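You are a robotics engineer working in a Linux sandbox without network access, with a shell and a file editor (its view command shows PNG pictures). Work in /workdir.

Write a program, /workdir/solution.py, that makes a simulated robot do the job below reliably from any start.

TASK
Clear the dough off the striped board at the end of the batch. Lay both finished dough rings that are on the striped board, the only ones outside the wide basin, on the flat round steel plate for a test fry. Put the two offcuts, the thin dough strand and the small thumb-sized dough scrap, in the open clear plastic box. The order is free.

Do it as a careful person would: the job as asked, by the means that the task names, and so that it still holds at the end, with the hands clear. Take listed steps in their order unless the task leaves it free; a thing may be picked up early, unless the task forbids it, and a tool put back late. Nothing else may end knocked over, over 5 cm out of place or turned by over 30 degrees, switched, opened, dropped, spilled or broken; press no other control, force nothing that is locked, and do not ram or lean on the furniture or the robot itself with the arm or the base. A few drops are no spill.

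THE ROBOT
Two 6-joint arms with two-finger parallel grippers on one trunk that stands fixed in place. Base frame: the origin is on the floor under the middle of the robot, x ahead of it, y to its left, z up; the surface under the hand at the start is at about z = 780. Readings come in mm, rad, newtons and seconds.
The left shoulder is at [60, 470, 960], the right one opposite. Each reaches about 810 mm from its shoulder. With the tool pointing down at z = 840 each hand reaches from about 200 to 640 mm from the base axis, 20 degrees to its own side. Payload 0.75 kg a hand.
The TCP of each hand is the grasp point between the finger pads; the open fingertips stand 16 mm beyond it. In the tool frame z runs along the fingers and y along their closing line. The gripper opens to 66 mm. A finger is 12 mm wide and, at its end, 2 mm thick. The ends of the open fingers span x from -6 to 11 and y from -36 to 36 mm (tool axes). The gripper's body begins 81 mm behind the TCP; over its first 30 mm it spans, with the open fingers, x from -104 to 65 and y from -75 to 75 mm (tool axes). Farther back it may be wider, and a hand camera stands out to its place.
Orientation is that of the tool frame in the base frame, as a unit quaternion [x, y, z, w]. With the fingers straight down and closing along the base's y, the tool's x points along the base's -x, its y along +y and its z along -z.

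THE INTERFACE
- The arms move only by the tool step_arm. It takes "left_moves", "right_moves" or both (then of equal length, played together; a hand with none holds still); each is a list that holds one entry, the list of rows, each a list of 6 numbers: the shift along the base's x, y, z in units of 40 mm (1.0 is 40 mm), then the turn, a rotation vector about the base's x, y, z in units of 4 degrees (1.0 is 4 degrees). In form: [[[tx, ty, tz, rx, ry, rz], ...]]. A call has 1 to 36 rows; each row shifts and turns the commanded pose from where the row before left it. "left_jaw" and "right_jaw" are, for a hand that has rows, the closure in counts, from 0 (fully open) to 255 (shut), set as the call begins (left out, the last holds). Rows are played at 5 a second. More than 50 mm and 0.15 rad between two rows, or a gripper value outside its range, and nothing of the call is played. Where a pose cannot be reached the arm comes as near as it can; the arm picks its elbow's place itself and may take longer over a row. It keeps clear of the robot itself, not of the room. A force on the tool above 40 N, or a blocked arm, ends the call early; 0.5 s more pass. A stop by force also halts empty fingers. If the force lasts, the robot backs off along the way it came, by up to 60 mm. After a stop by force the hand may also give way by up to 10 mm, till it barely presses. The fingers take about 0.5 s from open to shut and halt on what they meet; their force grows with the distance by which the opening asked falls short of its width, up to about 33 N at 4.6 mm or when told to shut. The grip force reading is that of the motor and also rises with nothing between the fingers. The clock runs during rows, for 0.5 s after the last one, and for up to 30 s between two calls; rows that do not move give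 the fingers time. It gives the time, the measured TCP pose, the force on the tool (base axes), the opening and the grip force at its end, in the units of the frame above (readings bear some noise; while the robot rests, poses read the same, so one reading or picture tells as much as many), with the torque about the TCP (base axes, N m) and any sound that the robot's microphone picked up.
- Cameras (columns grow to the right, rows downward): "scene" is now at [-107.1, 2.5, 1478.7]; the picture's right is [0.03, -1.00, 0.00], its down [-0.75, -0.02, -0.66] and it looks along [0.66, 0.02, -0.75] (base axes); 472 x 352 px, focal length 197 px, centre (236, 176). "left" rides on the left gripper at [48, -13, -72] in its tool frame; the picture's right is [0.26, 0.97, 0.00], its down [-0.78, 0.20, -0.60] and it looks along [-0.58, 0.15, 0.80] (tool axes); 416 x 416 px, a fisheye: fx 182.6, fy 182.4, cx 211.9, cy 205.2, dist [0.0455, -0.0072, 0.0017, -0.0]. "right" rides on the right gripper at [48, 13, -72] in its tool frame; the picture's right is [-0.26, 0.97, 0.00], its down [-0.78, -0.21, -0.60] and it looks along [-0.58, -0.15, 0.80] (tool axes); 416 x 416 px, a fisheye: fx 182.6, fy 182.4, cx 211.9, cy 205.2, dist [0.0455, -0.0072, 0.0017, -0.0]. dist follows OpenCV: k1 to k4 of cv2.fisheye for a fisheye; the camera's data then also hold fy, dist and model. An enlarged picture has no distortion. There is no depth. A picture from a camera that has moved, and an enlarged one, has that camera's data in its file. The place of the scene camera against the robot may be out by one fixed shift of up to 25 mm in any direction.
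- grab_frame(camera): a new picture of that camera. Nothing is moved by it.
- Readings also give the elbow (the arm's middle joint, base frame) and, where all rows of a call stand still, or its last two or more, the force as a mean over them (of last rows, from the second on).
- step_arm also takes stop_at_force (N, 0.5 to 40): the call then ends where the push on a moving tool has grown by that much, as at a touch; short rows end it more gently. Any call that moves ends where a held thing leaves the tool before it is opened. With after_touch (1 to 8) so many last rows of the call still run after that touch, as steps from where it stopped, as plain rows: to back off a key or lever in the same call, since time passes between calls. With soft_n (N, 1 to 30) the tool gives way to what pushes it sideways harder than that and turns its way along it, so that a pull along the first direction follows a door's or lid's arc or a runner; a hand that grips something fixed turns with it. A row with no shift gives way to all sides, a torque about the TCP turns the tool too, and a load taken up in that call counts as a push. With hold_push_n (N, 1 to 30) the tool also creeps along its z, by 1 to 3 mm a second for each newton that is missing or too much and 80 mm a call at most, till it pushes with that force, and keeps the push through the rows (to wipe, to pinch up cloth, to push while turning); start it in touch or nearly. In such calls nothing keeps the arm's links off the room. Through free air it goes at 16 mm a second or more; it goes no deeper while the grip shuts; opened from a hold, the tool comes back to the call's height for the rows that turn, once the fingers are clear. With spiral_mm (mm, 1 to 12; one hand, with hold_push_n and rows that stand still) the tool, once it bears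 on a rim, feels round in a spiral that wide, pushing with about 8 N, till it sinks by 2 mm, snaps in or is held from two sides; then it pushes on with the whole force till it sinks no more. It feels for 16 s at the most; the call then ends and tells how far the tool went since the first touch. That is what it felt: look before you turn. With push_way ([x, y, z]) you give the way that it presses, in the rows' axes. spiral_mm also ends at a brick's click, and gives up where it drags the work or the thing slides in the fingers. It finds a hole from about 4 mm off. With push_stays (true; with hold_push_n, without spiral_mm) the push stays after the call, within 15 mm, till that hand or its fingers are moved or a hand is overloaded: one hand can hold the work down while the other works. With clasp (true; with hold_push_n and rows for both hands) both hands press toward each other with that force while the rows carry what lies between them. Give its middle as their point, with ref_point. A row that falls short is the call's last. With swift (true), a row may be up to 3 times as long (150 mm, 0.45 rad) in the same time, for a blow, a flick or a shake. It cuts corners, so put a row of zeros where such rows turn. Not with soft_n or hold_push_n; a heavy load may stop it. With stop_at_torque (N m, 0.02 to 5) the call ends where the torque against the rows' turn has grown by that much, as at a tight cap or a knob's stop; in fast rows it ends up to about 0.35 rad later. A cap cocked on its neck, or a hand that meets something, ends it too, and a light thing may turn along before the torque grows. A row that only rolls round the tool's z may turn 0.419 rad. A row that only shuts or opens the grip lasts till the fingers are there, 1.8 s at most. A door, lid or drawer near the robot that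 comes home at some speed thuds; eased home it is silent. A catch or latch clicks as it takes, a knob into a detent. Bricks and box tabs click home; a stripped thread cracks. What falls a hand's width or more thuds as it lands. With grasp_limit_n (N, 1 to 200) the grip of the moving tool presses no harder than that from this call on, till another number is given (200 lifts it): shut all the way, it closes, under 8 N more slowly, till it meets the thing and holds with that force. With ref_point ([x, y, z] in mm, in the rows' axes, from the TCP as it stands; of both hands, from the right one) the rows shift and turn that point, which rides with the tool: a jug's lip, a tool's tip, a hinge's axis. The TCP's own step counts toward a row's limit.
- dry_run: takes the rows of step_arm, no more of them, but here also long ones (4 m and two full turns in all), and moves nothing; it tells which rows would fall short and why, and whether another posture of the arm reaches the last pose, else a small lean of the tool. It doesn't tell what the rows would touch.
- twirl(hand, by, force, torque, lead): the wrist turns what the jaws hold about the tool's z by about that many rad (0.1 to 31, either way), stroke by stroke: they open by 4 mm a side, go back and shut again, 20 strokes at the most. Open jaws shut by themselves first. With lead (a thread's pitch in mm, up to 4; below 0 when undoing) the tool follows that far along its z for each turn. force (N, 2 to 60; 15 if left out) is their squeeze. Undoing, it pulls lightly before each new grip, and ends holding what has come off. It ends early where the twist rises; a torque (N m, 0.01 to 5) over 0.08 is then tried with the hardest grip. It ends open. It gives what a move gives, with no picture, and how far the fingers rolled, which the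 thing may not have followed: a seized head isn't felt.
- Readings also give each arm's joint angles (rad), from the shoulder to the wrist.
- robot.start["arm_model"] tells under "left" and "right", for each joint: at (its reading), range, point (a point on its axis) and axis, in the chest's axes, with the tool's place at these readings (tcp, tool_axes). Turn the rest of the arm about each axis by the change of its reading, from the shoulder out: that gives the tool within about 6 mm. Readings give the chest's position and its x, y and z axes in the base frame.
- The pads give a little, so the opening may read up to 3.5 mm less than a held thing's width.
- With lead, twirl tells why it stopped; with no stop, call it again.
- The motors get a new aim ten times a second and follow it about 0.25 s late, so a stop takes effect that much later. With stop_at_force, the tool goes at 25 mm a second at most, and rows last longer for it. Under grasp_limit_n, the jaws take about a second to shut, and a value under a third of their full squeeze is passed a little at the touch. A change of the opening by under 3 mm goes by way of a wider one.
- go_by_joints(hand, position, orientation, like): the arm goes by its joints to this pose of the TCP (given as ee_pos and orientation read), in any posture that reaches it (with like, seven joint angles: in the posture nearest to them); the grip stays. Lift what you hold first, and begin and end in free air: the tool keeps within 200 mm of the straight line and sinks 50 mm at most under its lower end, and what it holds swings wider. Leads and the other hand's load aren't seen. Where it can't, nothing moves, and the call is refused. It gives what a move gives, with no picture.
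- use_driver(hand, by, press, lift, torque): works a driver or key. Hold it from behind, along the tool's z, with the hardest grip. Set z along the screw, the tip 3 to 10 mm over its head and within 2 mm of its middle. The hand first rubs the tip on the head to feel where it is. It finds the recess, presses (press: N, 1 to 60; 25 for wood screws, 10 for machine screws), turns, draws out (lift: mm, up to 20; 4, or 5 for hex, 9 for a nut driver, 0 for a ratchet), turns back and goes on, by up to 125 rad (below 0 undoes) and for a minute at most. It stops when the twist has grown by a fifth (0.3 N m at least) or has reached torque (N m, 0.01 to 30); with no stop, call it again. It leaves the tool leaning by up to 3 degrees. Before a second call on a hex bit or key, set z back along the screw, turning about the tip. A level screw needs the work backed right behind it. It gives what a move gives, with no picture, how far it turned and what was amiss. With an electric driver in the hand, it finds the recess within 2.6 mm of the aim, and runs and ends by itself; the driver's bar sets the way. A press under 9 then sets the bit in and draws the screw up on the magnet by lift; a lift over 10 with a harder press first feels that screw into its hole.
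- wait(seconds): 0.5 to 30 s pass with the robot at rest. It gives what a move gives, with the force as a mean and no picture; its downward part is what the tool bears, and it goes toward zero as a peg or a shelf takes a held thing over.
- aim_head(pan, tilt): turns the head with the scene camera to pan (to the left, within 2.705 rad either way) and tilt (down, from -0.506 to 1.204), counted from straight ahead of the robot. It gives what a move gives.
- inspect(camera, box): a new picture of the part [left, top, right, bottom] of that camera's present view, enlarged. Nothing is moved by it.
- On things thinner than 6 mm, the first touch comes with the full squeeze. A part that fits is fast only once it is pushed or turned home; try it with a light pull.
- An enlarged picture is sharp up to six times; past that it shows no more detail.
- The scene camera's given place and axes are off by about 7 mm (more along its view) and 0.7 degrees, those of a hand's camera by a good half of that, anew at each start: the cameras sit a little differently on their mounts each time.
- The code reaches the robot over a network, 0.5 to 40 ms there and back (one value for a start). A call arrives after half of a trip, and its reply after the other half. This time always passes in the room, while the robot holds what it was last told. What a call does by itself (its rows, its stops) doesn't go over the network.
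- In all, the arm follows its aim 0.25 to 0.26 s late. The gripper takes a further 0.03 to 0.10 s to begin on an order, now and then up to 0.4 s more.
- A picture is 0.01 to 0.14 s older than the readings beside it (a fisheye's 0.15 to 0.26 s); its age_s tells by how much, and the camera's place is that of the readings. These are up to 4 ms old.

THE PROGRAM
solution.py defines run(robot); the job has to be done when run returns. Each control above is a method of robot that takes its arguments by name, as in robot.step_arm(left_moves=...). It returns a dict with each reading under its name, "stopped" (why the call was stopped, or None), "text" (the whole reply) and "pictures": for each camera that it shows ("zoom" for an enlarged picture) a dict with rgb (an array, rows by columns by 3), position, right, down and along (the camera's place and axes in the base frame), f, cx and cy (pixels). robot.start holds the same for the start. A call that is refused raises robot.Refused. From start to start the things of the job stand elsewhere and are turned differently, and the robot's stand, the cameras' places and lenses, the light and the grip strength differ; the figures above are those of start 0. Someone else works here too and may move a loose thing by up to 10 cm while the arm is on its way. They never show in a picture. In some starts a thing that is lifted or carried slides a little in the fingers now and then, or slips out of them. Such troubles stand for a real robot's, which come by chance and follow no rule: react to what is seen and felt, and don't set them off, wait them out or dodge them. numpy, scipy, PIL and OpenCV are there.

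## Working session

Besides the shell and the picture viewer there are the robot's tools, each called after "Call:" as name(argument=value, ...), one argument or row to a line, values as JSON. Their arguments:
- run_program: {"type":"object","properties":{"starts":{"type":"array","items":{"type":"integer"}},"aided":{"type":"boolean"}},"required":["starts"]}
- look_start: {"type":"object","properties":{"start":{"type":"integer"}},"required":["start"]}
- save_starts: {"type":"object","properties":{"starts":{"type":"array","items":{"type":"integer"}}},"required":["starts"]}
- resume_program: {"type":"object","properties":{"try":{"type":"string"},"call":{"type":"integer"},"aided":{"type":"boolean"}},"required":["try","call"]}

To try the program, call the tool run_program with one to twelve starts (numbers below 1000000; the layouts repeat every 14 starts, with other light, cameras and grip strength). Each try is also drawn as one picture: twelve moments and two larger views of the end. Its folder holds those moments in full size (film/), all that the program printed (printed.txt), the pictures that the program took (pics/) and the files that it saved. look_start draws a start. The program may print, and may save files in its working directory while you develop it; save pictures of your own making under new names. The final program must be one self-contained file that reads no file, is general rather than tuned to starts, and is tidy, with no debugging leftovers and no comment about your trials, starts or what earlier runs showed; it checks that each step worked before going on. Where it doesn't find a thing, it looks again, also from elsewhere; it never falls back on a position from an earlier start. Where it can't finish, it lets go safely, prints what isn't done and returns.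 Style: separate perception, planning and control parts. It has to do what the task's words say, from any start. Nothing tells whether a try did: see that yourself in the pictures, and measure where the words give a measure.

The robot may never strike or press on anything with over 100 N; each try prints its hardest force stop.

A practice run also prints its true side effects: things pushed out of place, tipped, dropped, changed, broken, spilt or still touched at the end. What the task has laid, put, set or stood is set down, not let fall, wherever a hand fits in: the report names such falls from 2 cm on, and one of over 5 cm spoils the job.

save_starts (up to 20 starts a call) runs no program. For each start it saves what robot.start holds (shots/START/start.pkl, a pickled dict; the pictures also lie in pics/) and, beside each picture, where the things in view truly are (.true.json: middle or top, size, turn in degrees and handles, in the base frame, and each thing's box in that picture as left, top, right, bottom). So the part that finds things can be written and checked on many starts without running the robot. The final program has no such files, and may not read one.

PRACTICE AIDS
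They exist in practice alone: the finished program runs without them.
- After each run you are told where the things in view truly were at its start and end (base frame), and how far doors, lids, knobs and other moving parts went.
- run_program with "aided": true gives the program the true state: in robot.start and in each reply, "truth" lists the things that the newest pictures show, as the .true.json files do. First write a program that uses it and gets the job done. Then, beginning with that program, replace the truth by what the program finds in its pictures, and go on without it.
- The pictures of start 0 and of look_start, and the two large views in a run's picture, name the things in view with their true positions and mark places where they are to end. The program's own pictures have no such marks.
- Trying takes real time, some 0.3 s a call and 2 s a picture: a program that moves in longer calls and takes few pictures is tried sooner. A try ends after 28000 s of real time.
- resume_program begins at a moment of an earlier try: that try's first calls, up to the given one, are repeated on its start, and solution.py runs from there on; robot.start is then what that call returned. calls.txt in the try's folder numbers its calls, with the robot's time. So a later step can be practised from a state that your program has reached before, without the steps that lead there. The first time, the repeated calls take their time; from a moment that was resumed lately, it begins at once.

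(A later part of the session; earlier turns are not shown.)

View /workdir/tmp/o.jpg

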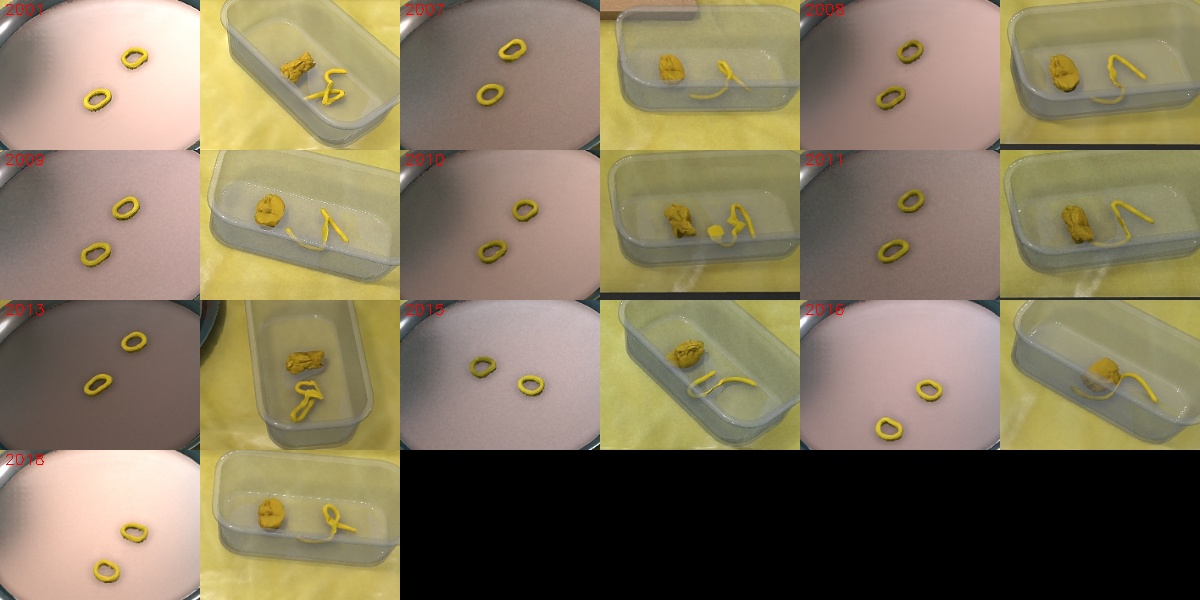

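```bash
cd /workdir && wc -l dev/p*.py && cat dev/p6_job.py
```

```text
  156 dev/p0_head.py
  208 dev/p1_picture.py
  217 dev/p2_things.py
  150 dev/p3_dough.py
  241 dev/p4_plan.py
  340 dev/p5_control.py
  241 dev/p6_job.py
 1553 total

# ======================================================================================
# The job
# ======================================================================================

ROUNDS = 24
TRIES_PER_PIECE = 8
LOWERING_STAGES = {"plate": (PLATE_RIM_Z + 2, PLATE_FLOOR_Z + 12),
                   "box": (BOX_RIM_Z + 9, BOX_RIM_Z - 10, BOX_FLOOR_Z + 16)}


class Job:
    def __init__(self, robot):
        self.robot, self.head = robot, Head(robot)
        self.hands = [Hand(robot, name) for name in SIDE]
        self.table, self.dough, self.missing = None, [], list(HANDLING)
        self.in_hand = None     # the hand, piece and grasp of a transfer under way
        self.last_look = []     # the dough that a hand saw at the goal as it left
        self.tries = 0          # with the present piece
        self.failed = []        # the stances of grasps that did not hold
        self.doubted = []       # pieces that a closer look did not show
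        self.given_up = []      # kinds that were nowhere to be found, or would not be held

    def park(self):
        for hand in self.hands:
            hand.park()

    def map_table(self):
        """Find the board, the plate and the box; gives a close-up of each."""
        for _ in range(6):
            found = self.head.map_table()
            if found:
                self.table, picture = found
                log('TABLE', self.table.board.frame.p[:2], self.table.plate.p[:2], self.table.box.p[:2], round(self.table.box.yaw / DEG), 'rise %.1f' % self.head.rise)  #DBG
                goals = (self.table.plate, self.table.box)
                return [picture] + [self.head.close_up(goal.p, 0.21) for goal in goals]
            log('map failed')  #DBG
            self.head.turn_elsewhere()
        raise Setback("the board, the plate or the box is not to be seen")

    def search(self):
        """Further pictures: close-ups of the table all round, then each hand's views from above."""
        board, plate, box = self.table.board.frame.p, self.table.plate.p, self.table.box.p
        for offset in itertools.product((-160, 60), (-250, 50, 350), [0]):
            yield self.head.close_up(board + offset)
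        places = (board, (board + box) / 2, box, (box + plate) / 2, plate, (plate + board) / 2)
        for hand in self.hands:
            for place in (place for place in places if SIDE[hand.name] * place[1] > -30):
                hand.move(upright(hand.name, place).at(TRAVEL_Z + 15), opening=FULL_OPENING)
                picture = hand.look()
                hand.locate(picture, self.table.board)
                yield picture
            hand.park()

    def survey(self):
        """With empty hands, map the table and take stock; gives the next piece to move, or None."""
        if self.in_hand:
            self.put_back(*self.in_hand)
            self.in_hand = None
        self.park()
        for hand in self.hands:
            if not hand.calibrated:
                hand.calibrate()
        views = [find_dough(picture, self.table) for picture in self.map_table()] + [self.last_look]
        self.last_look, further, missing_before = [], self.search(), self.missing
        while True:
            self.dough, self.missing = sum(views, []), missing_kinds(views, missing_before)
            kind = next((kind for kind in self.missing if kind not in self.given_up), None)
            piece = kind and next_piece(self.dough, kind, self.missing, self.doubted)
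            if piece or not kind:
                log('VIEWS', [[(p.kind, p.support, len(p.points), int(p.whole), p.centre[:2].round().astype(int).tolist()) for p in v] for v in views], self.missing)  #DBG
                self.park()
                return piece
            picture = next(further, None)
            if picture:
                views.append(find_dough(picture, self.table))
            else:
                self.given_up.append(kind)

    def transfer(self, piece):
        self.tries += 1
        if self.tries > TRIES_PER_PIECE:
            self.tries, self.failed, self.given_up = 0, [], self.given_up + [piece.kind]
            raise Setback(f"too many tries with the {piece.kind}")
        options = [(hand, self.plan_grasp(hand, piece)) for hand in self.hands]
        options = [option for option in options if option[1]]
        if not options:
            raise Setback(f"the {piece.kind} is out of reach")
        hand, grasp = min(options, key=lambda option: option[1].cost)
        grasp = self.approach(hand, piece, grasp)
        if self.table.board_has_moved(self.head.look()):
            hand.forget_pose()
            raise Setback("the board has been moved")
        closure = HANDLING[piece.kind].closure(grasp.width, misses=len(self.failed))
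        self.failed.append(grasp.stance)
        hand.touch_down(grasp.stance)
        log('at grasp', hand.tip.p - grasp.stance.pose().p, 'width %.1f' % grasp.width); snap(self, hand, 'down')  #DBG
        if piece.kind != "strand":  # pinched thin, it would creep under a lifted finger and cling
            hand.lift_off(clearance=0.0)
        self.in_hand = hand, piece, grasp
        hand.grip(piece.kind, closure)
        self.deliver(hand, piece, grasp)
        self.in_hand, self.tries, self.failed = None, 0, []

    def plan_grasp(self, hand, piece):
        return plan_grasp(hand.name, hand.shift, piece, self.table, self.dough, self.failed)

    def approach(self, hand, piece, grasp):
        """Bring the open fingers just above the piece, by sight; gives the grasp as last seen."""
        log('=====', piece.kind, hand.name, grasp.stance.point, 'yaw %.0f lean %.0f w %.1f' % (grasp.stance.yaw / DEG, grasp.stance.lean / DEG, grasp.width))  #DBG
        board = self.table.board
        for point in (board.nearest(grasp.stance.point), at_height(board.frame.p, BOARD_Z)):
            hand.move(replace(grasp.stance, point=point).at(TRAVEL_Z), opening=max(grasp.opening, 36))
            if hand.locate(hand.look(), board):
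                break
        else:
            raise Setback(f"the {hand.name} hand does not see the board where it was")
        grasp = self.plan_grasp(hand, piece) or grasp
        if length((hand.tip.p - grasp.stance.point)[:2]) > 40 or piece.support != "board":
            hand.move(grasp.stance.at(TRAVEL_Z))
        return self.descend(hand, piece, grasp)

    def descend(self, hand, piece, grasp):
        """Go down in stages, fitting the grasp to each new view. A piece that the hand's camera
        does not show is only believed once the head has seen it there again."""
        expected, believed = piece, any(map(piece.is_at, self.doubted))
        lowest = HANDLING[piece.kind].height + 12
        for lift in (lowest + 35, lowest + 10, lowest, lowest, lowest):
            hand.move(grasp.stance.pose(lift), step=12.0, opening=grasp.opening)
            picture = hand.look()
            hand.locate(picture, self.table.board)
            seen = same_piece(piece, find_dough(picture, self.table))
            fitted = seen and refit_grasp(grasp, seen)
            if fitted:
                log('seen', fitted.stance.point - grasp.stance.point, 'width %.1f' % fitted.width, len(seen.points))  #DBG
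                piece, grasp = seen, fitted
            elif not believed:
                self.doubted.append(expected)
                raise Setback(f"the {piece.kind} is not where it was seen")
            if lift == lowest and length((hand.tip.p - grasp.stance.pose().p)[:2]) < 3:
                break
        return grasp

    def plan_place(self, hand, piece, grasp):
        if piece.kind == "ring":
            return plan_on_plate(hand.name, hand.shift, grasp.stance.lean, self.table, self.dough)
        return plan_in_box(hand.name, self.table, self.dough)

    def follow_goal(self, hand, goal):
        """Find the plate or the box anew, near where it last stood."""
        find, before = find_plate if goal == "plate" else find_box, getattr(self.table, goal)
        now = find(self.head.look(), before.p, 280) or find(hand.look(), before.p, 280)
        if now is None:
            raise Setback(f"the {goal} is not to be seen")
        log('MOVED', goal, now.p - before.p)  #DBG
        self.table = replace(self.table, **{goal: now})
        self.dough = [replace(other, points=other.points + now.p - before.p)
                      for other in self.dough if other.support == goal]
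        self.dough += [other for other in find_dough(hand.look(), self.table) if other.whole]

    def carry(self, hand, piece, stance):
        """Lift the piece and bring it above a stance."""
        above = stance.at(carrying_height(hand.tip.p, stance.point, self.table, piece.kind))
        hand.rise_to(above.p[2], step=10.0)
        snap(None, hand, 'carry')  #DBG
        if hand.holds_dough():
            hand.move(above, step=12.0)
            snap(None, hand, 'carry')  #DBG
            if hand.holds_dough():
                return
        raise Setback(f"the {piece.kind} is not in the fingers")

    def lower(self, hand, goal, stance):
        """Go down in stages, and back up if the goal is moved; tells whether the hand arrived."""
        top = hand.tip.p[2]
        for z in LOWERING_STAGES[goal]:
            if self.table.goal_has_moved(self.head.look(), goal):
                hand.rise_to(top, step=10.0)
                return False
            hand.move(stance.at(z), step=8.0, pause=0)
        if goal == "plate":
            hand.touch_down(stance)
            hand.lift_off(clearance=1.5)
        else:
            hand.move(stance.pose(4), step=5.0, pause=0)
        return True

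    def deliver(self, hand, piece, grasp):
        goal = HANDLING[piece.kind].goal
        for _ in range(4):
            stance = self.plan_place(hand, piece, grasp)
            self.carry(hand, piece, stance)
            if self.lower(hand, goal, stance):
                break
            self.follow_goal(hand, goal)
        else:
            raise Setback(f"the {goal} does not stay in place")
        snap(None, hand, 'set')  #DBG
        hand.let_go(stance)
        snap(None, hand, 'left')  #DBG
        self.look_back(hand, goal)
        if goal == "plate":
            self.lay_flat(hand, stance)

    def look_back(self, hand, goal):
        self.last_look = [piece for piece in find_dough(hand.look(), self.table) if piece.support == goal]
        log('back', goal, [(p.area, int(p.whole), round(float(np.ptp(p.points @ p.crosswise)))) for p in self.last_look])  #DBG

    def lay_flat(self, hand, stance):
        """Tip over a ring that has come to stand on its edge."""
        for _ in range(2):
            ring = next(filter(Piece.is_on_edge, self.last_look), None)
            if ring:
                print("Laying down a ring that stands on its edge.")
                hand.stroke(*plan_stroke(stance, ring))
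                self.look_back(hand, "plate")

    def put_back(self, hand, piece, grasp):
        """After a setback, let go low over the place of the grasp if any dough may be in the fingers."""
        if hand.arm.opening > grasp.width + 3:
            return
        if length((hand.tip.p - grasp.stance.point)[:2]) > 30:
            if not hand.holds_dough():
                return
            self.carry(hand, piece, grasp.stance)
        hand.move(grasp.stance.pose(HANDLING[piece.kind].height + 5), step=6.0)
        hand.let_go(grasp.stance)


def run(robot):
    job = Job(robot)
    for rounds_left in reversed(range(ROUNDS)):
        try:
            piece = job.survey()
            if piece is None or not rounds_left:
                break
            job.transfer(piece)
        except (Setback, robot.Refused) as reason:
            print(f"Setback: {reason}")
    for kind in job.missing:
        print(f"Not done: a dough {kind} is not seen at the {HANDLING[kind].goal}.")
```

```bash
cd /workdir && grep -n -i "board" runs/062_start2001/printed.txt | cut -c1-220 | head -40; ls runs/062_start2001 | head -30; ls runs/062_start2001/pics | wc -l
```

```text
1:Setback: the board has been moved
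calls.txt
film
film.png
log.txt
pics
printed.txt
rec.pkl
solution.py
174
```

```bash
cd /workdir && grep -n -i "board again\|TABLE\|=====" runs/062_start2001/log.txt | cut -c1-220 | head -40; cat dev/p2_things.py
```

```text
27:TABLE [541.6 -91.8] [396.8 186.8] [ 321.3 -118. ] 36 rise -9.2
31:===== ring left [562.1  27.5 796. ] yaw -51 lean 30 w 22.3
53:board again [-3.6 -1.9  0. ] 1.5089059955705
110:TABLE [541.4 -91.8] [395.9 186.9] [ 320.9 -118. ] 36 rise -9.3
114:===== ring left [481.9  27.  796. ] yaw -26 lean 20 w 23.7
136:board again [ -1.  -54.4   0. ] 1.4806958182947338
146:TABLE [541.5 -91.9] [396.  186.9] [ 321.2 -118.2] 36 rise -9.3
150:===== ring left [482.2  26.9 796. ] yaw -46 lean 16 w 23.8
172:board again [-1.7 -0.7  0. ] 1.4937410757733363
233:TABLE [541.6 -91.6] [395.4 187.5] [ 321.1 -118.1] 36 rise -9.3
237:===== strand right [ 543.9 -115.4  796. ] yaw -4 lean 16 w 5.4
259:board again [-9.8 -0.5  0. ] -2.4237560397932367
304:TABLE [541.7 -91.5] [395.5 187.4] [ 321.3 -118.2] 36 rise -9.3
308:===== scrap right [ 499.8 -201.8  796. ] yaw 51 lean 0 w 28.2
330:board again [-3.6  0.8  0. ] 1.566917714305422
381:TABLE [541.7 -91.5] [395.4 187.5] [ 321.1 -118.2] 36 rise -9.3
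# ---- The board ----

@dataclass
class Board:
    """The frame's x runs along the stripes; stripes lists (y, sign of the step in brightness)."""
    frame: Pose
    stripes: list = field(default_factory=list)

    def distance(self, points):
        return rectangle_distance(self.frame.to_local(at_height(points, 0)), BOARD_HALF)

    def nearest(self, point):
        """The nearest point well inside the board's top."""
        local = np.clip(self.frame.to_local(point)[:2], 25 - BOARD_HALF, BOARD_HALF - 25)
        return self.frame.to_world(at_height(local, BOARD_Z))


def best_placement(grid, inside, around, distance, yaws, border=18.0):
    """Where a shape best covers `inside` with `around` all round it: its frame and a score to 1."""
    cells = Grid(ORIGIN, 210, 0, grid.cell).points
    best = (None, -np.inf)
    for yaw in yaws:
        d = distance(Pose.flat([0, 0], yaw).to_local(cells))
        core, rim = d < 0, (d > 6) & (d < 6 + border)
        index, score = peak(correlate(inside, core / core.sum()) + correlate(around, rim / rim.sum()))
        if score / 2 > best[1]:
            best = (Pose.flat(grid.point(index), yaw), score / 2)
    return best


def find_board(picture, centre, half):
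    grid = Grid(Pose.flat(centre), half, BOARD_Z, 5.0)
    seen = picture.sample(grid.points)
    frame, score = best_placement(grid, seen.wood() + 0.5 * ~seen.usable, ~seen.wood() - 0.5 * ~seen.usable,
                                  lambda xy: rectangle_distance(xy, BOARD_HALF),
                                  np.arange(0, 180, 4) * DEG)
    log('  board score %.2f' % score)  #DBG
    return Board(frame) if score > 0.7 else None


def read_stripes(picture, board):
    grid = Grid(board.frame, BOARD_HALF - [10, 5], BOARD_Z, 0.5)
    brightness = np.exp(picture.sample(grid.points).light)
    slope = np.median(ndimage.gaussian_filter(brightness, (8, 2), order=(0, 1)), axis=0)
    size = np.abs(slope)
    found, _ = find_peaks(size, height=0.25 * size.max(), distance=16)
    return [(grid.local[0, j, 1] + grid.cell * vertex(*size[j - 1:j + 2]), np.sign(slope[j]))
            for j in found]


def board_edges(picture, board, reach):
    """Edge points near the board's sides and stripes: rows of (u, v, axis, offset, mm per pixel).

    Also gives, for each axis, the number of places at which an edge should have been in view.
    """
    lines = [(axis, side * BOARD_HALF[axis], -side, False) for axis in (0, 1) for side in (-1, 1)]
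    lines += [(1, y, sign, True) for y, sign in board.stripes]
    across = np.arange(-reach - 1, reach + 1.1, 0.5)
    found, in_view = [], np.zeros(2)
    for axis, offset, sign, is_stripe in lines:
        count = int((BOARD_HALF[1 - axis] - 8) / 4)
        along = np.arange(8 * count) - 4 * count + 0.5
        local = np.stack(np.broadcast_arrays(offset + across, along[:, None]), axis=-1)
        points = board.frame.to_world(at_height(local[..., ::-1] if axis else local, BOARD_Z))
        seen = picture.sample(points)

        def grouped(values):
            return values.reshape(count, 8, *values.shape[1:]).mean(axis=1)

        points = grouped(points)
        if is_stripe:
            signal = grouped(np.exp(seen.light))
            signal /= signal.mean(axis=1, keepdims=True)
        else:
            # A side face in view has a colour half way between the cloth's and the top's.
            faces_camera = sign * (offset - board.frame.to_local(picture.pose.p)[axis]) > 60
            signal = grouped(np.clip((seen.red + seen.blue) * ~seen.glare, 0.28 * faces_camera, 0.6))
        slope = sign * ndimage.gaussian_filter1d(signal, 2, axis=1, order=1, mode="nearest")
        i, j = np.arange(count), slope[:, 1:-1].argmax(axis=1) + 1
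        pixels, step = picture.pixel(points[i, j]), picture.pixel(points[i, j + 1])
        step -= pixels
        pixels += step * vertex(slope[i, j - 1], slope[i, j], slope[i, j + 1])[:, None]
        coarseness = 0.5 / (length(step) + 1e-9)
        visible = (grouped(seen.usable).min(axis=1) > 0.99) & (coarseness < 4.5)
        visible &= grouped(seen.glare).min(axis=1) < 0.5
        in_view[axis] += visible.sum()
        rows = np.c_[pixels, np.full(count, axis), np.full(count, offset), coarseness]
        found.append(rows[visible & (slope[i, j] > 0.012)])
    return np.concatenate(found), in_view


def align_with_board(picture, board, doubt):
    """The camera pose at which the picture matches the board, or None.

    doubt is the expected error of the picture's own pose: three shifts, then three turns.
    """
    def posed(x):
        return picture.pose.moved(*np.split(x * doubt, 2))

    def on_board(x, rays):
        camera = board.frame.inverse() @ posed(x)
        return hit_level(camera.p, rays @ camera.R.T, BOARD_Z)

    def match_area():
        seen, kernel = picture.colours(), np.ones((5, 5), np.uint8)
        wood, cloth = (cv2.morphologyEx(np.uint8(mask), cv2.MORPH_OPEN, kernel)[::5, ::5] > 0
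                       for mask in (seen.wood(), seen.cloth()))
        rays = picture.local_ray(5 * np.argwhere(wood | cloth)[:, ::-1])
        sign = np.where(wood[wood | cloth], 1.0, -1.0)
        near = np.abs(rectangle_distance(on_board(np.zeros(6), rays), BOARD_HALF)) < 70
        rays, sign = rays[near], sign[near]

        def misplaced(x):
            error = np.maximum(sign * rectangle_distance(on_board(x, rays), BOARD_HALF), 0)
            return np.r_[2 * damped(error / 8), x]

        return least_squares(misplaced, np.zeros(6), max_nfev=30).x

    def match_edges(x):
        for reach in (9, 7, 4, 3):
            edges, in_view = board_edges(picture.seen_from(posed(x)), board, reach)
            if len(edges) < 40:
                return x, 0, 0.0
            rays, axis = picture.local_ray(edges[:, :2]), edges[:, 2].astype(int)

            def errors(x):
                offsets = on_board(x, rays)[np.arange(len(edges)), axis]
                return (offsets - edges[:, 3]) / (0.3 + 0.4 * edges[:, 4])

            x = least_squares(lambda x: np.r_[damped(errors(x) * 3 / reach), x], x, max_nfev=20).x
        fitting = np.bincount(axis[np.abs(errors(x)) < 1.5], minlength=2)
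        return x, fitting.sum(), np.mean((fitting + 4) / (in_view + 4))

    def guesses():
        yield np.zeros(6)
        yield match_area()
        for angle in np.arange(8) * 45 * DEG:
            yield np.r_[1.2 * heading(angle), np.zeros(4)]

    best = (None, 0, 0.0)
    for guess in guesses():
        best = x, fitting, share = max(best, match_edges(guess), key=lambda match: match[1] * match[2])
        if share > 0.9:
            break
    log('  share %.2f' % share, fitting)  #DBG
    return posed(x) if fitting >= 60 and share > 0.7 else None


def damped(errors):
    """Residuals whose squares grow only slowly past one, so that outliers count little."""
    return np.sign(errors) * np.sqrt(np.log1p(errors ** 2))


# ---- The plate and the box ----

def plate_distance(plate, points):
    return length(np.asarray(points)[..., :2] - plate.p[:2]) - PLATE_RADIUS


def box_distance(box, points, z=BOX_RIM_Z):
    """Signed distance to the outside of the box's wall at a height."""
    share = np.clip((np.asarray(z) - TABLE_Z) / (BOX_RIM_Z - TABLE_Z), 0, 1)[..., None]
    half = BOX_FOOT_HALF + share * (BOX_RIM_HALF - BOX_FOOT_HALF)
    return rectangle_distance(box.to_local(at_height(points, 0)), half, BOX_CORNER)


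def find_plate(picture, centre, half):
    grid = Grid(Pose.flat(centre), half, PLATE_RIM_Z, 4.0)
    seen = picture.sample(grid.points)
    evidence = 1.0 * seen.steel() - (seen.cloth() | seen.wood() & ~seen.steel())
    unseen = 0.4 * ~seen.usable
    frame, score = best_placement(grid, evidence + unseen, unseen - evidence,
                                  lambda xy: length(xy) - PLATE_RADIUS + 3, [0.0])
    log('  plate score %.2f' % score)  #DBG
    return frame if score > 0.6 else None


def box_evidence(seen):
    """Above zero where the cloth shows paled by the clear plastic, below where it is bare."""
    over_cloth = seen.usable & (np.abs(seen.red + 0.02) < 0.11) & (seen.blue < 0.55) & (seen.blue > -0.2)
    return over_cloth * np.clip((seen.blue - 0.15) / 0.08, -1, 1) - 0.5 * (seen.wood() & (seen.red > 0.2))


def find_box(picture, centre, half):
    grid = Grid(Pose.flat(centre), half, (TABLE_Z + BOX_RIM_Z) / 2 + 5, 5.0)
    seen = picture.sample(grid.points)
    evidence = box_evidence(seen)
    unseen = 0.4 * ~seen.usable
    around = np.where(seen.wood(), 1.0, -evidence)
    frame, score = best_placement(grid, evidence + unseen, around + unseen,
                                  lambda xy: rectangle_distance(xy, BOX_RIM_HALF + 4, BOX_CORNER),
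                                  np.arange(0, 180, 10) * DEG, border=25.0)
    log('  box score %.2f' % score)  #DBG
    return fit_box(picture, frame) if score > 0.55 else None


def fit_box(picture, rough):
    """Refine the box's frame by its silhouette."""
    grid = Grid(rough, BOX_RIM_HALF + 75, BOX_RIM_Z, 2.0)
    evidence = box_evidence(picture.sample(grid.points))
    rays = grid.points[evidence != 0] - picture.pose.p
    evidence = evidence[evidence != 0]
    heights = np.linspace(TABLE_Z + 2, BOX_RIM_Z, 4)[:, None]
    levels = hit_level(picture.pose.p, rays[None], heights[..., None])

    def placed(x):
        return Pose.flat(rough.p[:2] + x[:2], rough.yaw + x[2] * DEG)

    def mismatch(x):
        outside = box_distance(placed(x), levels, heights).min(axis=0)
        return evidence @ np.clip(outside / 3, -1, 1)

    start = np.vstack([np.zeros(3), 8 * np.eye(3)])
    return placed(minimize(mismatch, start[0], method="Nelder-Mead",
                           options={"initial_simplex": start, "xatol": 0.3, "fatol": 1.0}).x)
```

```bash
cd /workdir && cat dev/p0_head.py dev/p1_picture.py
```

```text
"""Clear the dough off the striped board: the rings onto the steel plate, the offcuts into the box.

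The head camera maps the table. A hand's true pose in that map is measured with its own camera,
against the board's stripes and its own fingertips. Lengths are in mm, angles in rad.
"""
import copy
import itertools
from dataclasses import dataclass, field, replace

import cv2
import numpy as np
from scipy import ndimage
from scipy.optimize import least_squares, minimize
from scipy.signal import find_peaks
from scipy.spatial.transform import Rotation

DEG = np.pi / 180
UP = np.array([0.0, 0.0, 1.0])

# Sizes of the things.
TABLE_Z = 780.0
BOARD_Z = TABLE_Z + 16
BOARD_HALF = np.array([149.0, 104.2])
PLATE_FLOOR_Z = TABLE_Z + 4
PLATE_RIM_Z = TABLE_Z + 25
PLATE_RADIUS = 127.0
BOX_FLOOR_Z = TABLE_Z + 4
BOX_RIM_Z = TABLE_Z + 61
BOX_RIM_HALF = np.array([81.0, 45.0])
BOX_FOOT_HALF = np.array([70.0, 35.0])
BOX_CORNER = 20.0
WORK_MIDDLE, WORK_HALF = np.array([480.0, 0.0, TABLE_Z]), np.array([330.0, 650.0])

# The robot's build. The "tip" is the middle between the ends of the two fingers.
SIDE = {"left": 1, "right": -1}
SHOULDER = {name: np.array([60.0, 470.0 * side, 960.0]) for name, side in SIDE.items()}
TIP_IN_TOOL = np.array([2.5, 0.0, 16.0])
TIP_HALF_WIDTH = 5.1
WRIST_TO_TIP = 216.0
FULL_OPENING = 66.0
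TOOL_DOWN = np.diag([-1.0, 1.0, -1.0])


@dataclass
class Handling:
    """How a kind of dough is moved. It is soft, so the fingers shut to a width, not to a force."""
    goal: str
    height: float
    span: float         # dough across this span counts as lying between the fingers
    best_width: float   # where it is this wide, it is easiest to hold
    squeeze: float      # the share of its width that the fingers leave it
    hang: float         # how far it may hang below the fingers

    def closure(self, width, misses):
        """The opening that holds dough of this width; it gets tighter with every miss."""
        return self.squeeze * min(width, 1.4 * self.best_width) * 0.86 ** min(misses, 4)


HANDLING = {
    "ring": Handling("plate", height=4, span=50, best_width=23, squeeze=0.83, hang=12),
    "strand": Handling("box", height=4, span=28, best_width=5.5, squeeze=0.37, hang=90),
    "scrap": Handling("box", height=17, span=66, best_width=18, squeeze=0.85, hang=12),
}


# ======================================================================================
# Geometry
# ======================================================================================

def turn(vector):
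    return Rotation.from_rotvec(vector).as_matrix()


def turn_vector(matrix):
    return Rotation.from_matrix(matrix).as_rotvec()


def heading(angle):
    return np.array([np.cos(angle), np.sin(angle)])


def angle_of(vector):
    return float(np.arctan2(vector[1], vector[0]))


def wrap(angle, period=2 * np.pi):
    return (angle + period / 2) % period - period / 2


def length(vectors):
    return np.linalg.norm(vectors, axis=-1)


def at_height(xy, z):
    xy = np.asarray(xy, float)[..., :2]
    return np.concatenate([xy, np.full_like(xy[..., :1], z)], axis=-1)


def rectangle_distance(xy, half, corner=0.0):
    """Signed distance to a centred rectangle with round corners; below zero inside."""
    q = np.abs(xy[..., :2]) - half + corner
    return length(np.maximum(q, 0)) + np.minimum(q.max(axis=-1), 0) - corner


@dataclass
class Pose:
    p: np.ndarray
    R: np.ndarray

    @staticmethod
    def flat(xy, yaw=0.0):
        return Pose(at_height(xy, 0.0), turn(yaw * UP))

    @property
    def yaw(self):
        return angle_of(self.R[:, 0])

    def __matmul__(self, other):
        return Pose(self.to_world(other.p), self.R @ other.R)

    def inverse(self):
        return Pose(-self.R.T @ self.p, self.R.T)

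    def to_world(self, points):
        return np.asarray(points, float) @ self.R.T + self.p

    def to_local(self, points):
        return (np.asarray(points, float) - self.p) @ self.R

    def moved(self, shift, rotation=(0, 0, 0)):
        return Pose(self.p + shift, turn(rotation) @ self.R)


ORIGIN = Pose.flat([0, 0])


def coincide(frame, other, tolerance):
    """Whether two flat frames give the same place for a thing that looks alike from either end."""
    swing = 60 * abs(wrap(frame.yaw - other.yaw, np.pi))
    return max(length(frame.p - other.p), swing) < tolerance


class Grid:
    """Square cells on a level plane; rows run along the frame's x, columns along its y."""

    def __init__(self, frame, half, z, cell):
        self.frame, self.z, self.cell = frame, z, cell
        self.middle = np.ceil(np.broadcast_to(half, 2) / cell).astype(int)
        index = np.moveaxis(np.indices(2 * self.middle + 1), 0, -1)
        self.local = (index - self.middle) * cell
        self.points = self.point(index)

    def point(self, index):
        return self.frame.to_world(at_height((np.asarray(index) - self.middle) * self.cell, self.z))


# ======================================================================================
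# Perception
# ======================================================================================

def log_layers(rgb):
    """Log brightness, and the log ratios of red and blue to green."""
    r, g, b = np.moveaxis(np.log(rgb), -1, 0)
    return (r + g) / 2, r - g, b - g


@dataclass
class Tint:
    """How a camera shows the yellow cloth: its log layers, and its log overexposure."""
    light: float = 5.3
    red: float = 0.05
    blue: float = -0.56
    excess: float = 0.0

    @staticmethod
    def measure(rgb, glare):
        """From the pixels that show the table, where the cloth is the one large yellow thing."""
        light, red, blue = log_layers(rgb + 6)
        bright = ~glare & (light > np.percentile(light, 75) - 0.9)
        cloth = yellow = bright & (blue + red / 2 < -0.35)
        if yellow.sum() < 30:
            return Tint()
        for _ in range(2):
            cloth = (yellow & (np.abs(red - np.median(red[cloth])) < 0.13)
                     & (np.abs(blue - np.median(blue[cloth])) < 0.2))
        own_light, own_red, own_blue = (np.median(layer[cloth]) for layer in (light, red, blue))
        excess = np.median((light + blue)[cloth | glare]) - own_blue - np.log(261)
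        return Tint(own_light, own_red, own_blue, max(excess, 0.0))


class Picture:
    """A picture with its camera, as layers that do not depend on exposure or colour cast.

    light is the log brightness, red and blue are log ratios to green; all count from the cloth's.
    glare marks overexposed pixels, which are brighter and yellower than they read; fading is the
    yellow that very bright pixels may have lost beyond that.
    """

    def __init__(self, data, tint=None):
        u, _, vt = np.linalg.svd(np.array([data["right"], data["down"], data["along"]], float).T)
        self.pose = Pose(np.array(data["position"], float), u @ vt)
        self.focal = np.array([data["f"], data.get("fy", data["f"])], float)
        self.centre = np.array([data["cx"], data["cy"]], float) - 0.5
        self.fisheye = np.r_[1.0, data["dist"]] if data.get("model") == "fisheye" else None
        rgb = cv2.GaussianBlur(np.asarray(data["rgb"], np.float32), (0, 0), 0.7)
        self.size = np.array(rgb.shape[1::-1])
        glare = rgb[..., 1] > 248
        if tint is None:
            table = rectangle_distance(self.point(self.pixels(), TABLE_Z) - WORK_MIDDLE, WORK_HALF) < 0
            tint = Tint.measure(rgb[table], glare[table])
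        light, red, blue = log_layers(rgb + 0.04 * np.exp(tint.light))
        lost = 0.6 * tint.excess * glare
        self.tint = tint
        self.light = np.float32(light - tint.light + lost)
        self.red = np.float32(red - tint.red)
        self.blue = np.float32(blue - tint.blue - lost)
        self.usable = np.float32(rgb.max(axis=-1) > 0.11 * np.exp(tint.light))
        self.glare = np.float32(glare)
        self.fading = np.interp(rgb[..., 1], [195, 235], [0, max(0.2 - tint.excess, 0)])

    def pixels(self):
        return np.moveaxis(np.indices(self.size[::-1])[::-1], 0, -1)

    def seen_from(self, pose):
        other = copy.copy(self)
        other.pose = pose
        return other

    def pixel(self, points):
        d = self.pose.to_local(points)
        if self.fisheye is None:
            return d[..., :2] / np.maximum(d[..., 2:], 1.0) * self.focal + self.centre
        radius = length(d[..., :2]) + 1e-9
        theta = np.arctan2(radius, d[..., 2])
        scale = theta * np.polyval(self.fisheye[::-1], theta ** 2) / radius
        return d[..., :2] * scale[..., None] * self.focal + self.centre

    def local_ray(self, pixels):
        xy = (np.asarray(pixels, float) - self.centre) / self.focal
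        radius = length(xy)[..., None] + 1e-9
        theta = np.arctan(radius)
        if self.fisheye is not None:
            for _ in range(8):
                theta = radius / np.polyval(self.fisheye[::-1], theta ** 2)
        return np.concatenate([xy / radius * np.sin(theta), np.cos(theta)], axis=-1)

    def point(self, pixels, z):
        return hit_level(self.pose.p, self.local_ray(pixels) @ self.pose.R.T, z)

    def sample(self, points):
        """The layers at an array of points in space."""
        uv = np.clip(self.pixel(points), -9, 9999).astype(np.float32)
        light, red, blue, usable, glare = (
            cv2.remap(layer, uv[..., 0], uv[..., 1], cv2.INTER_LINEAR)
            for layer in (self.light, self.red, self.blue, self.usable, self.glare))
        return Colours(light, red, blue, usable > 0.99, glare > 0.5)

    def colours(self):
        return Colours(self.light, self.red, self.blue, self.usable > 0.99, self.glare > 0.5)

    def hide(self, corners):
        """Leave out of all searches what the convex body with these corners covers."""
        share = np.linspace(0, 1, 6)[:, None, None, None]
        spans = share * corners[:, None] + (1 - share) * corners[None]
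        pixels = np.clip(self.pixel(spans.reshape(-1, 3)), -5000, 5000).astype(np.int32)
        cv2.fillConvexPoly(self.usable, cv2.convexHull(pixels), 0)


@dataclass
class Colours:
    light: np.ndarray
    red: np.ndarray
    blue: np.ndarray
    usable: np.ndarray
    glare: np.ndarray

    def cloth(self):
        return self.usable & (np.abs(self.red) < 0.09) & (np.abs(self.blue + 0.03) < 0.2)

    def wood(self):
        return self.usable & (self.red > 0.13) & (self.red < 0.7) & (np.abs(self.blue - 0.25) < 0.3)

    def dough(self):
        return self.usable & (np.abs(self.red - 0.03) < 0.22) & (self.blue < -0.37)

    def steel(self):
        return self.usable & (self.blue > 0.4) & (self.red < 0.25)


def hit_level(origin, rays, z):
    return origin + rays * (z - origin[2]) / np.minimum(rays[..., 2:], -1e-3)


def correlate(image, kernel):
    return cv2.filter2D(np.float32(image), -1, np.float32(kernel), borderType=cv2.BORDER_CONSTANT)


def peak(scores):
    """Index of the highest value of a 2D array, to a fraction of a cell, and that value."""
    inner = scores[1:-1, 1:-1]
    i, j = np.add(np.unravel_index(np.argmax(inner), inner.shape), 1)
    index = [i + vertex(*scores[i - 1:i + 2, j]), j + vertex(*scores[i, j - 1:j + 2])]
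    return np.array(index), float(scores[i, j])


def vertex(before, here, after):
    return np.clip((after - before) / np.maximum(4 * here - 2 * before - 2 * after, 1e-9), -0.5, 0.5)


# ---- The hand's own fingers ----

def finger_outline(side, opening):
    """The edges round a finger's end that the hand's camera sees, from the tip, in tool axes."""
    w = TIP_HALF_WIDTH
    outline = np.array([[w + 2.3, 8.5, -14], [w, 1.2, 0], [w, 0, 0], [-w, 0, 0], [-w - 5, 1.3, -16]])
    return (outline + [0, opening / 2, 0]) * [1, side, 1]


def finger_bodies(side, opening):
    """Convex bodies that enclose a finger, from the tip, in tool axes."""
    levels = [(1.5, 6.5, 3), (-38, 13, 24), (-48, 20, 40), (-80, 22, 44)]
    rings = [[[x, side * (opening / 2 + y), z] for x in (-half, half) for y in (-1.5, depth)]
             for z, half, depth in levels]
    return [np.array(lower + upper) for lower, upper in zip(rings, rings[1:])]


def find_finger(picture, side, opening):
    """Pixel of the middle of a finger's end, and the contrast of its outline there."""
    outline = picture.pixel(finger_outline(side, opening))
    end = picture.pixel([0, side * opening / 2, 0])
    brightness = np.exp(picture.light - np.percentile(picture.light, 90))
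    slope = [ndimage.gaussian_filter(brightness, 1.0, order=order) for order in ((0, 1), (1, 0))]
    reach = int(np.abs(outline - end).max()) + 3
    score = np.zeros_like(picture.light)
    for start, stop in zip(outline, outline[1:]):
        along = (stop - start) / length(stop - start)
        outward = side * (along[0] * slope[1] - along[1] * slope[0])
        askew = np.abs(along[0] * slope[0] + along[1] * slope[1])
        line = np.zeros((2 * reach + 1, 2 * reach + 1), np.uint8)
        ends = [tuple(int(v) for v in np.round((q - end + reach) * 16)) for q in (start, stop)]
        cv2.line(line, *ends, 255, 1, cv2.LINE_AA, 4)
        weight = min(length(stop - start), 25.0) / 80
        score += weight * correlate(np.sqrt(np.clip(outward - askew, 0, None)), line / line.sum())
    near = length(np.moveaxis(np.indices(score.shape), 0, -1) - end[::-1]) < 0.2 * picture.focal[0]
    index, contrast = peak(score * near)
    return index[::-1], contrast


def locate_camera_on_hand(picture, opening):
    """The camera's pose seen from the tip, given a picture posed roughly so; None if unsure."""
    first, closing_line = picture.pose, np.array([0.0, 1.0, 0.0])
    for _ in range(2):
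        ends, contrast = zip(*(find_finger(picture, side, opening) for side in (-1, 1)))
        rays = picture.local_ray(np.array(ends)) @ first.R.T
        normal = np.cross(*rays) / length(np.cross(*rays))
        roll = normal[1] * np.cross(closing_line, normal)
        rays = rays @ turn(roll).T
        ranges = np.linalg.lstsq(np.c_[-rays[0], rays[1]], opening * closing_line, rcond=None)[0]
        picture = picture.seen_from(Pose(-ranges @ rays / 2, turn(roll) @ first.R))
        if length(roll) > 8 * DEG or length(picture.pose.p - first.p) > 30:
            return None
    return picture.pose if min(contrast) > 0.04 else None
```

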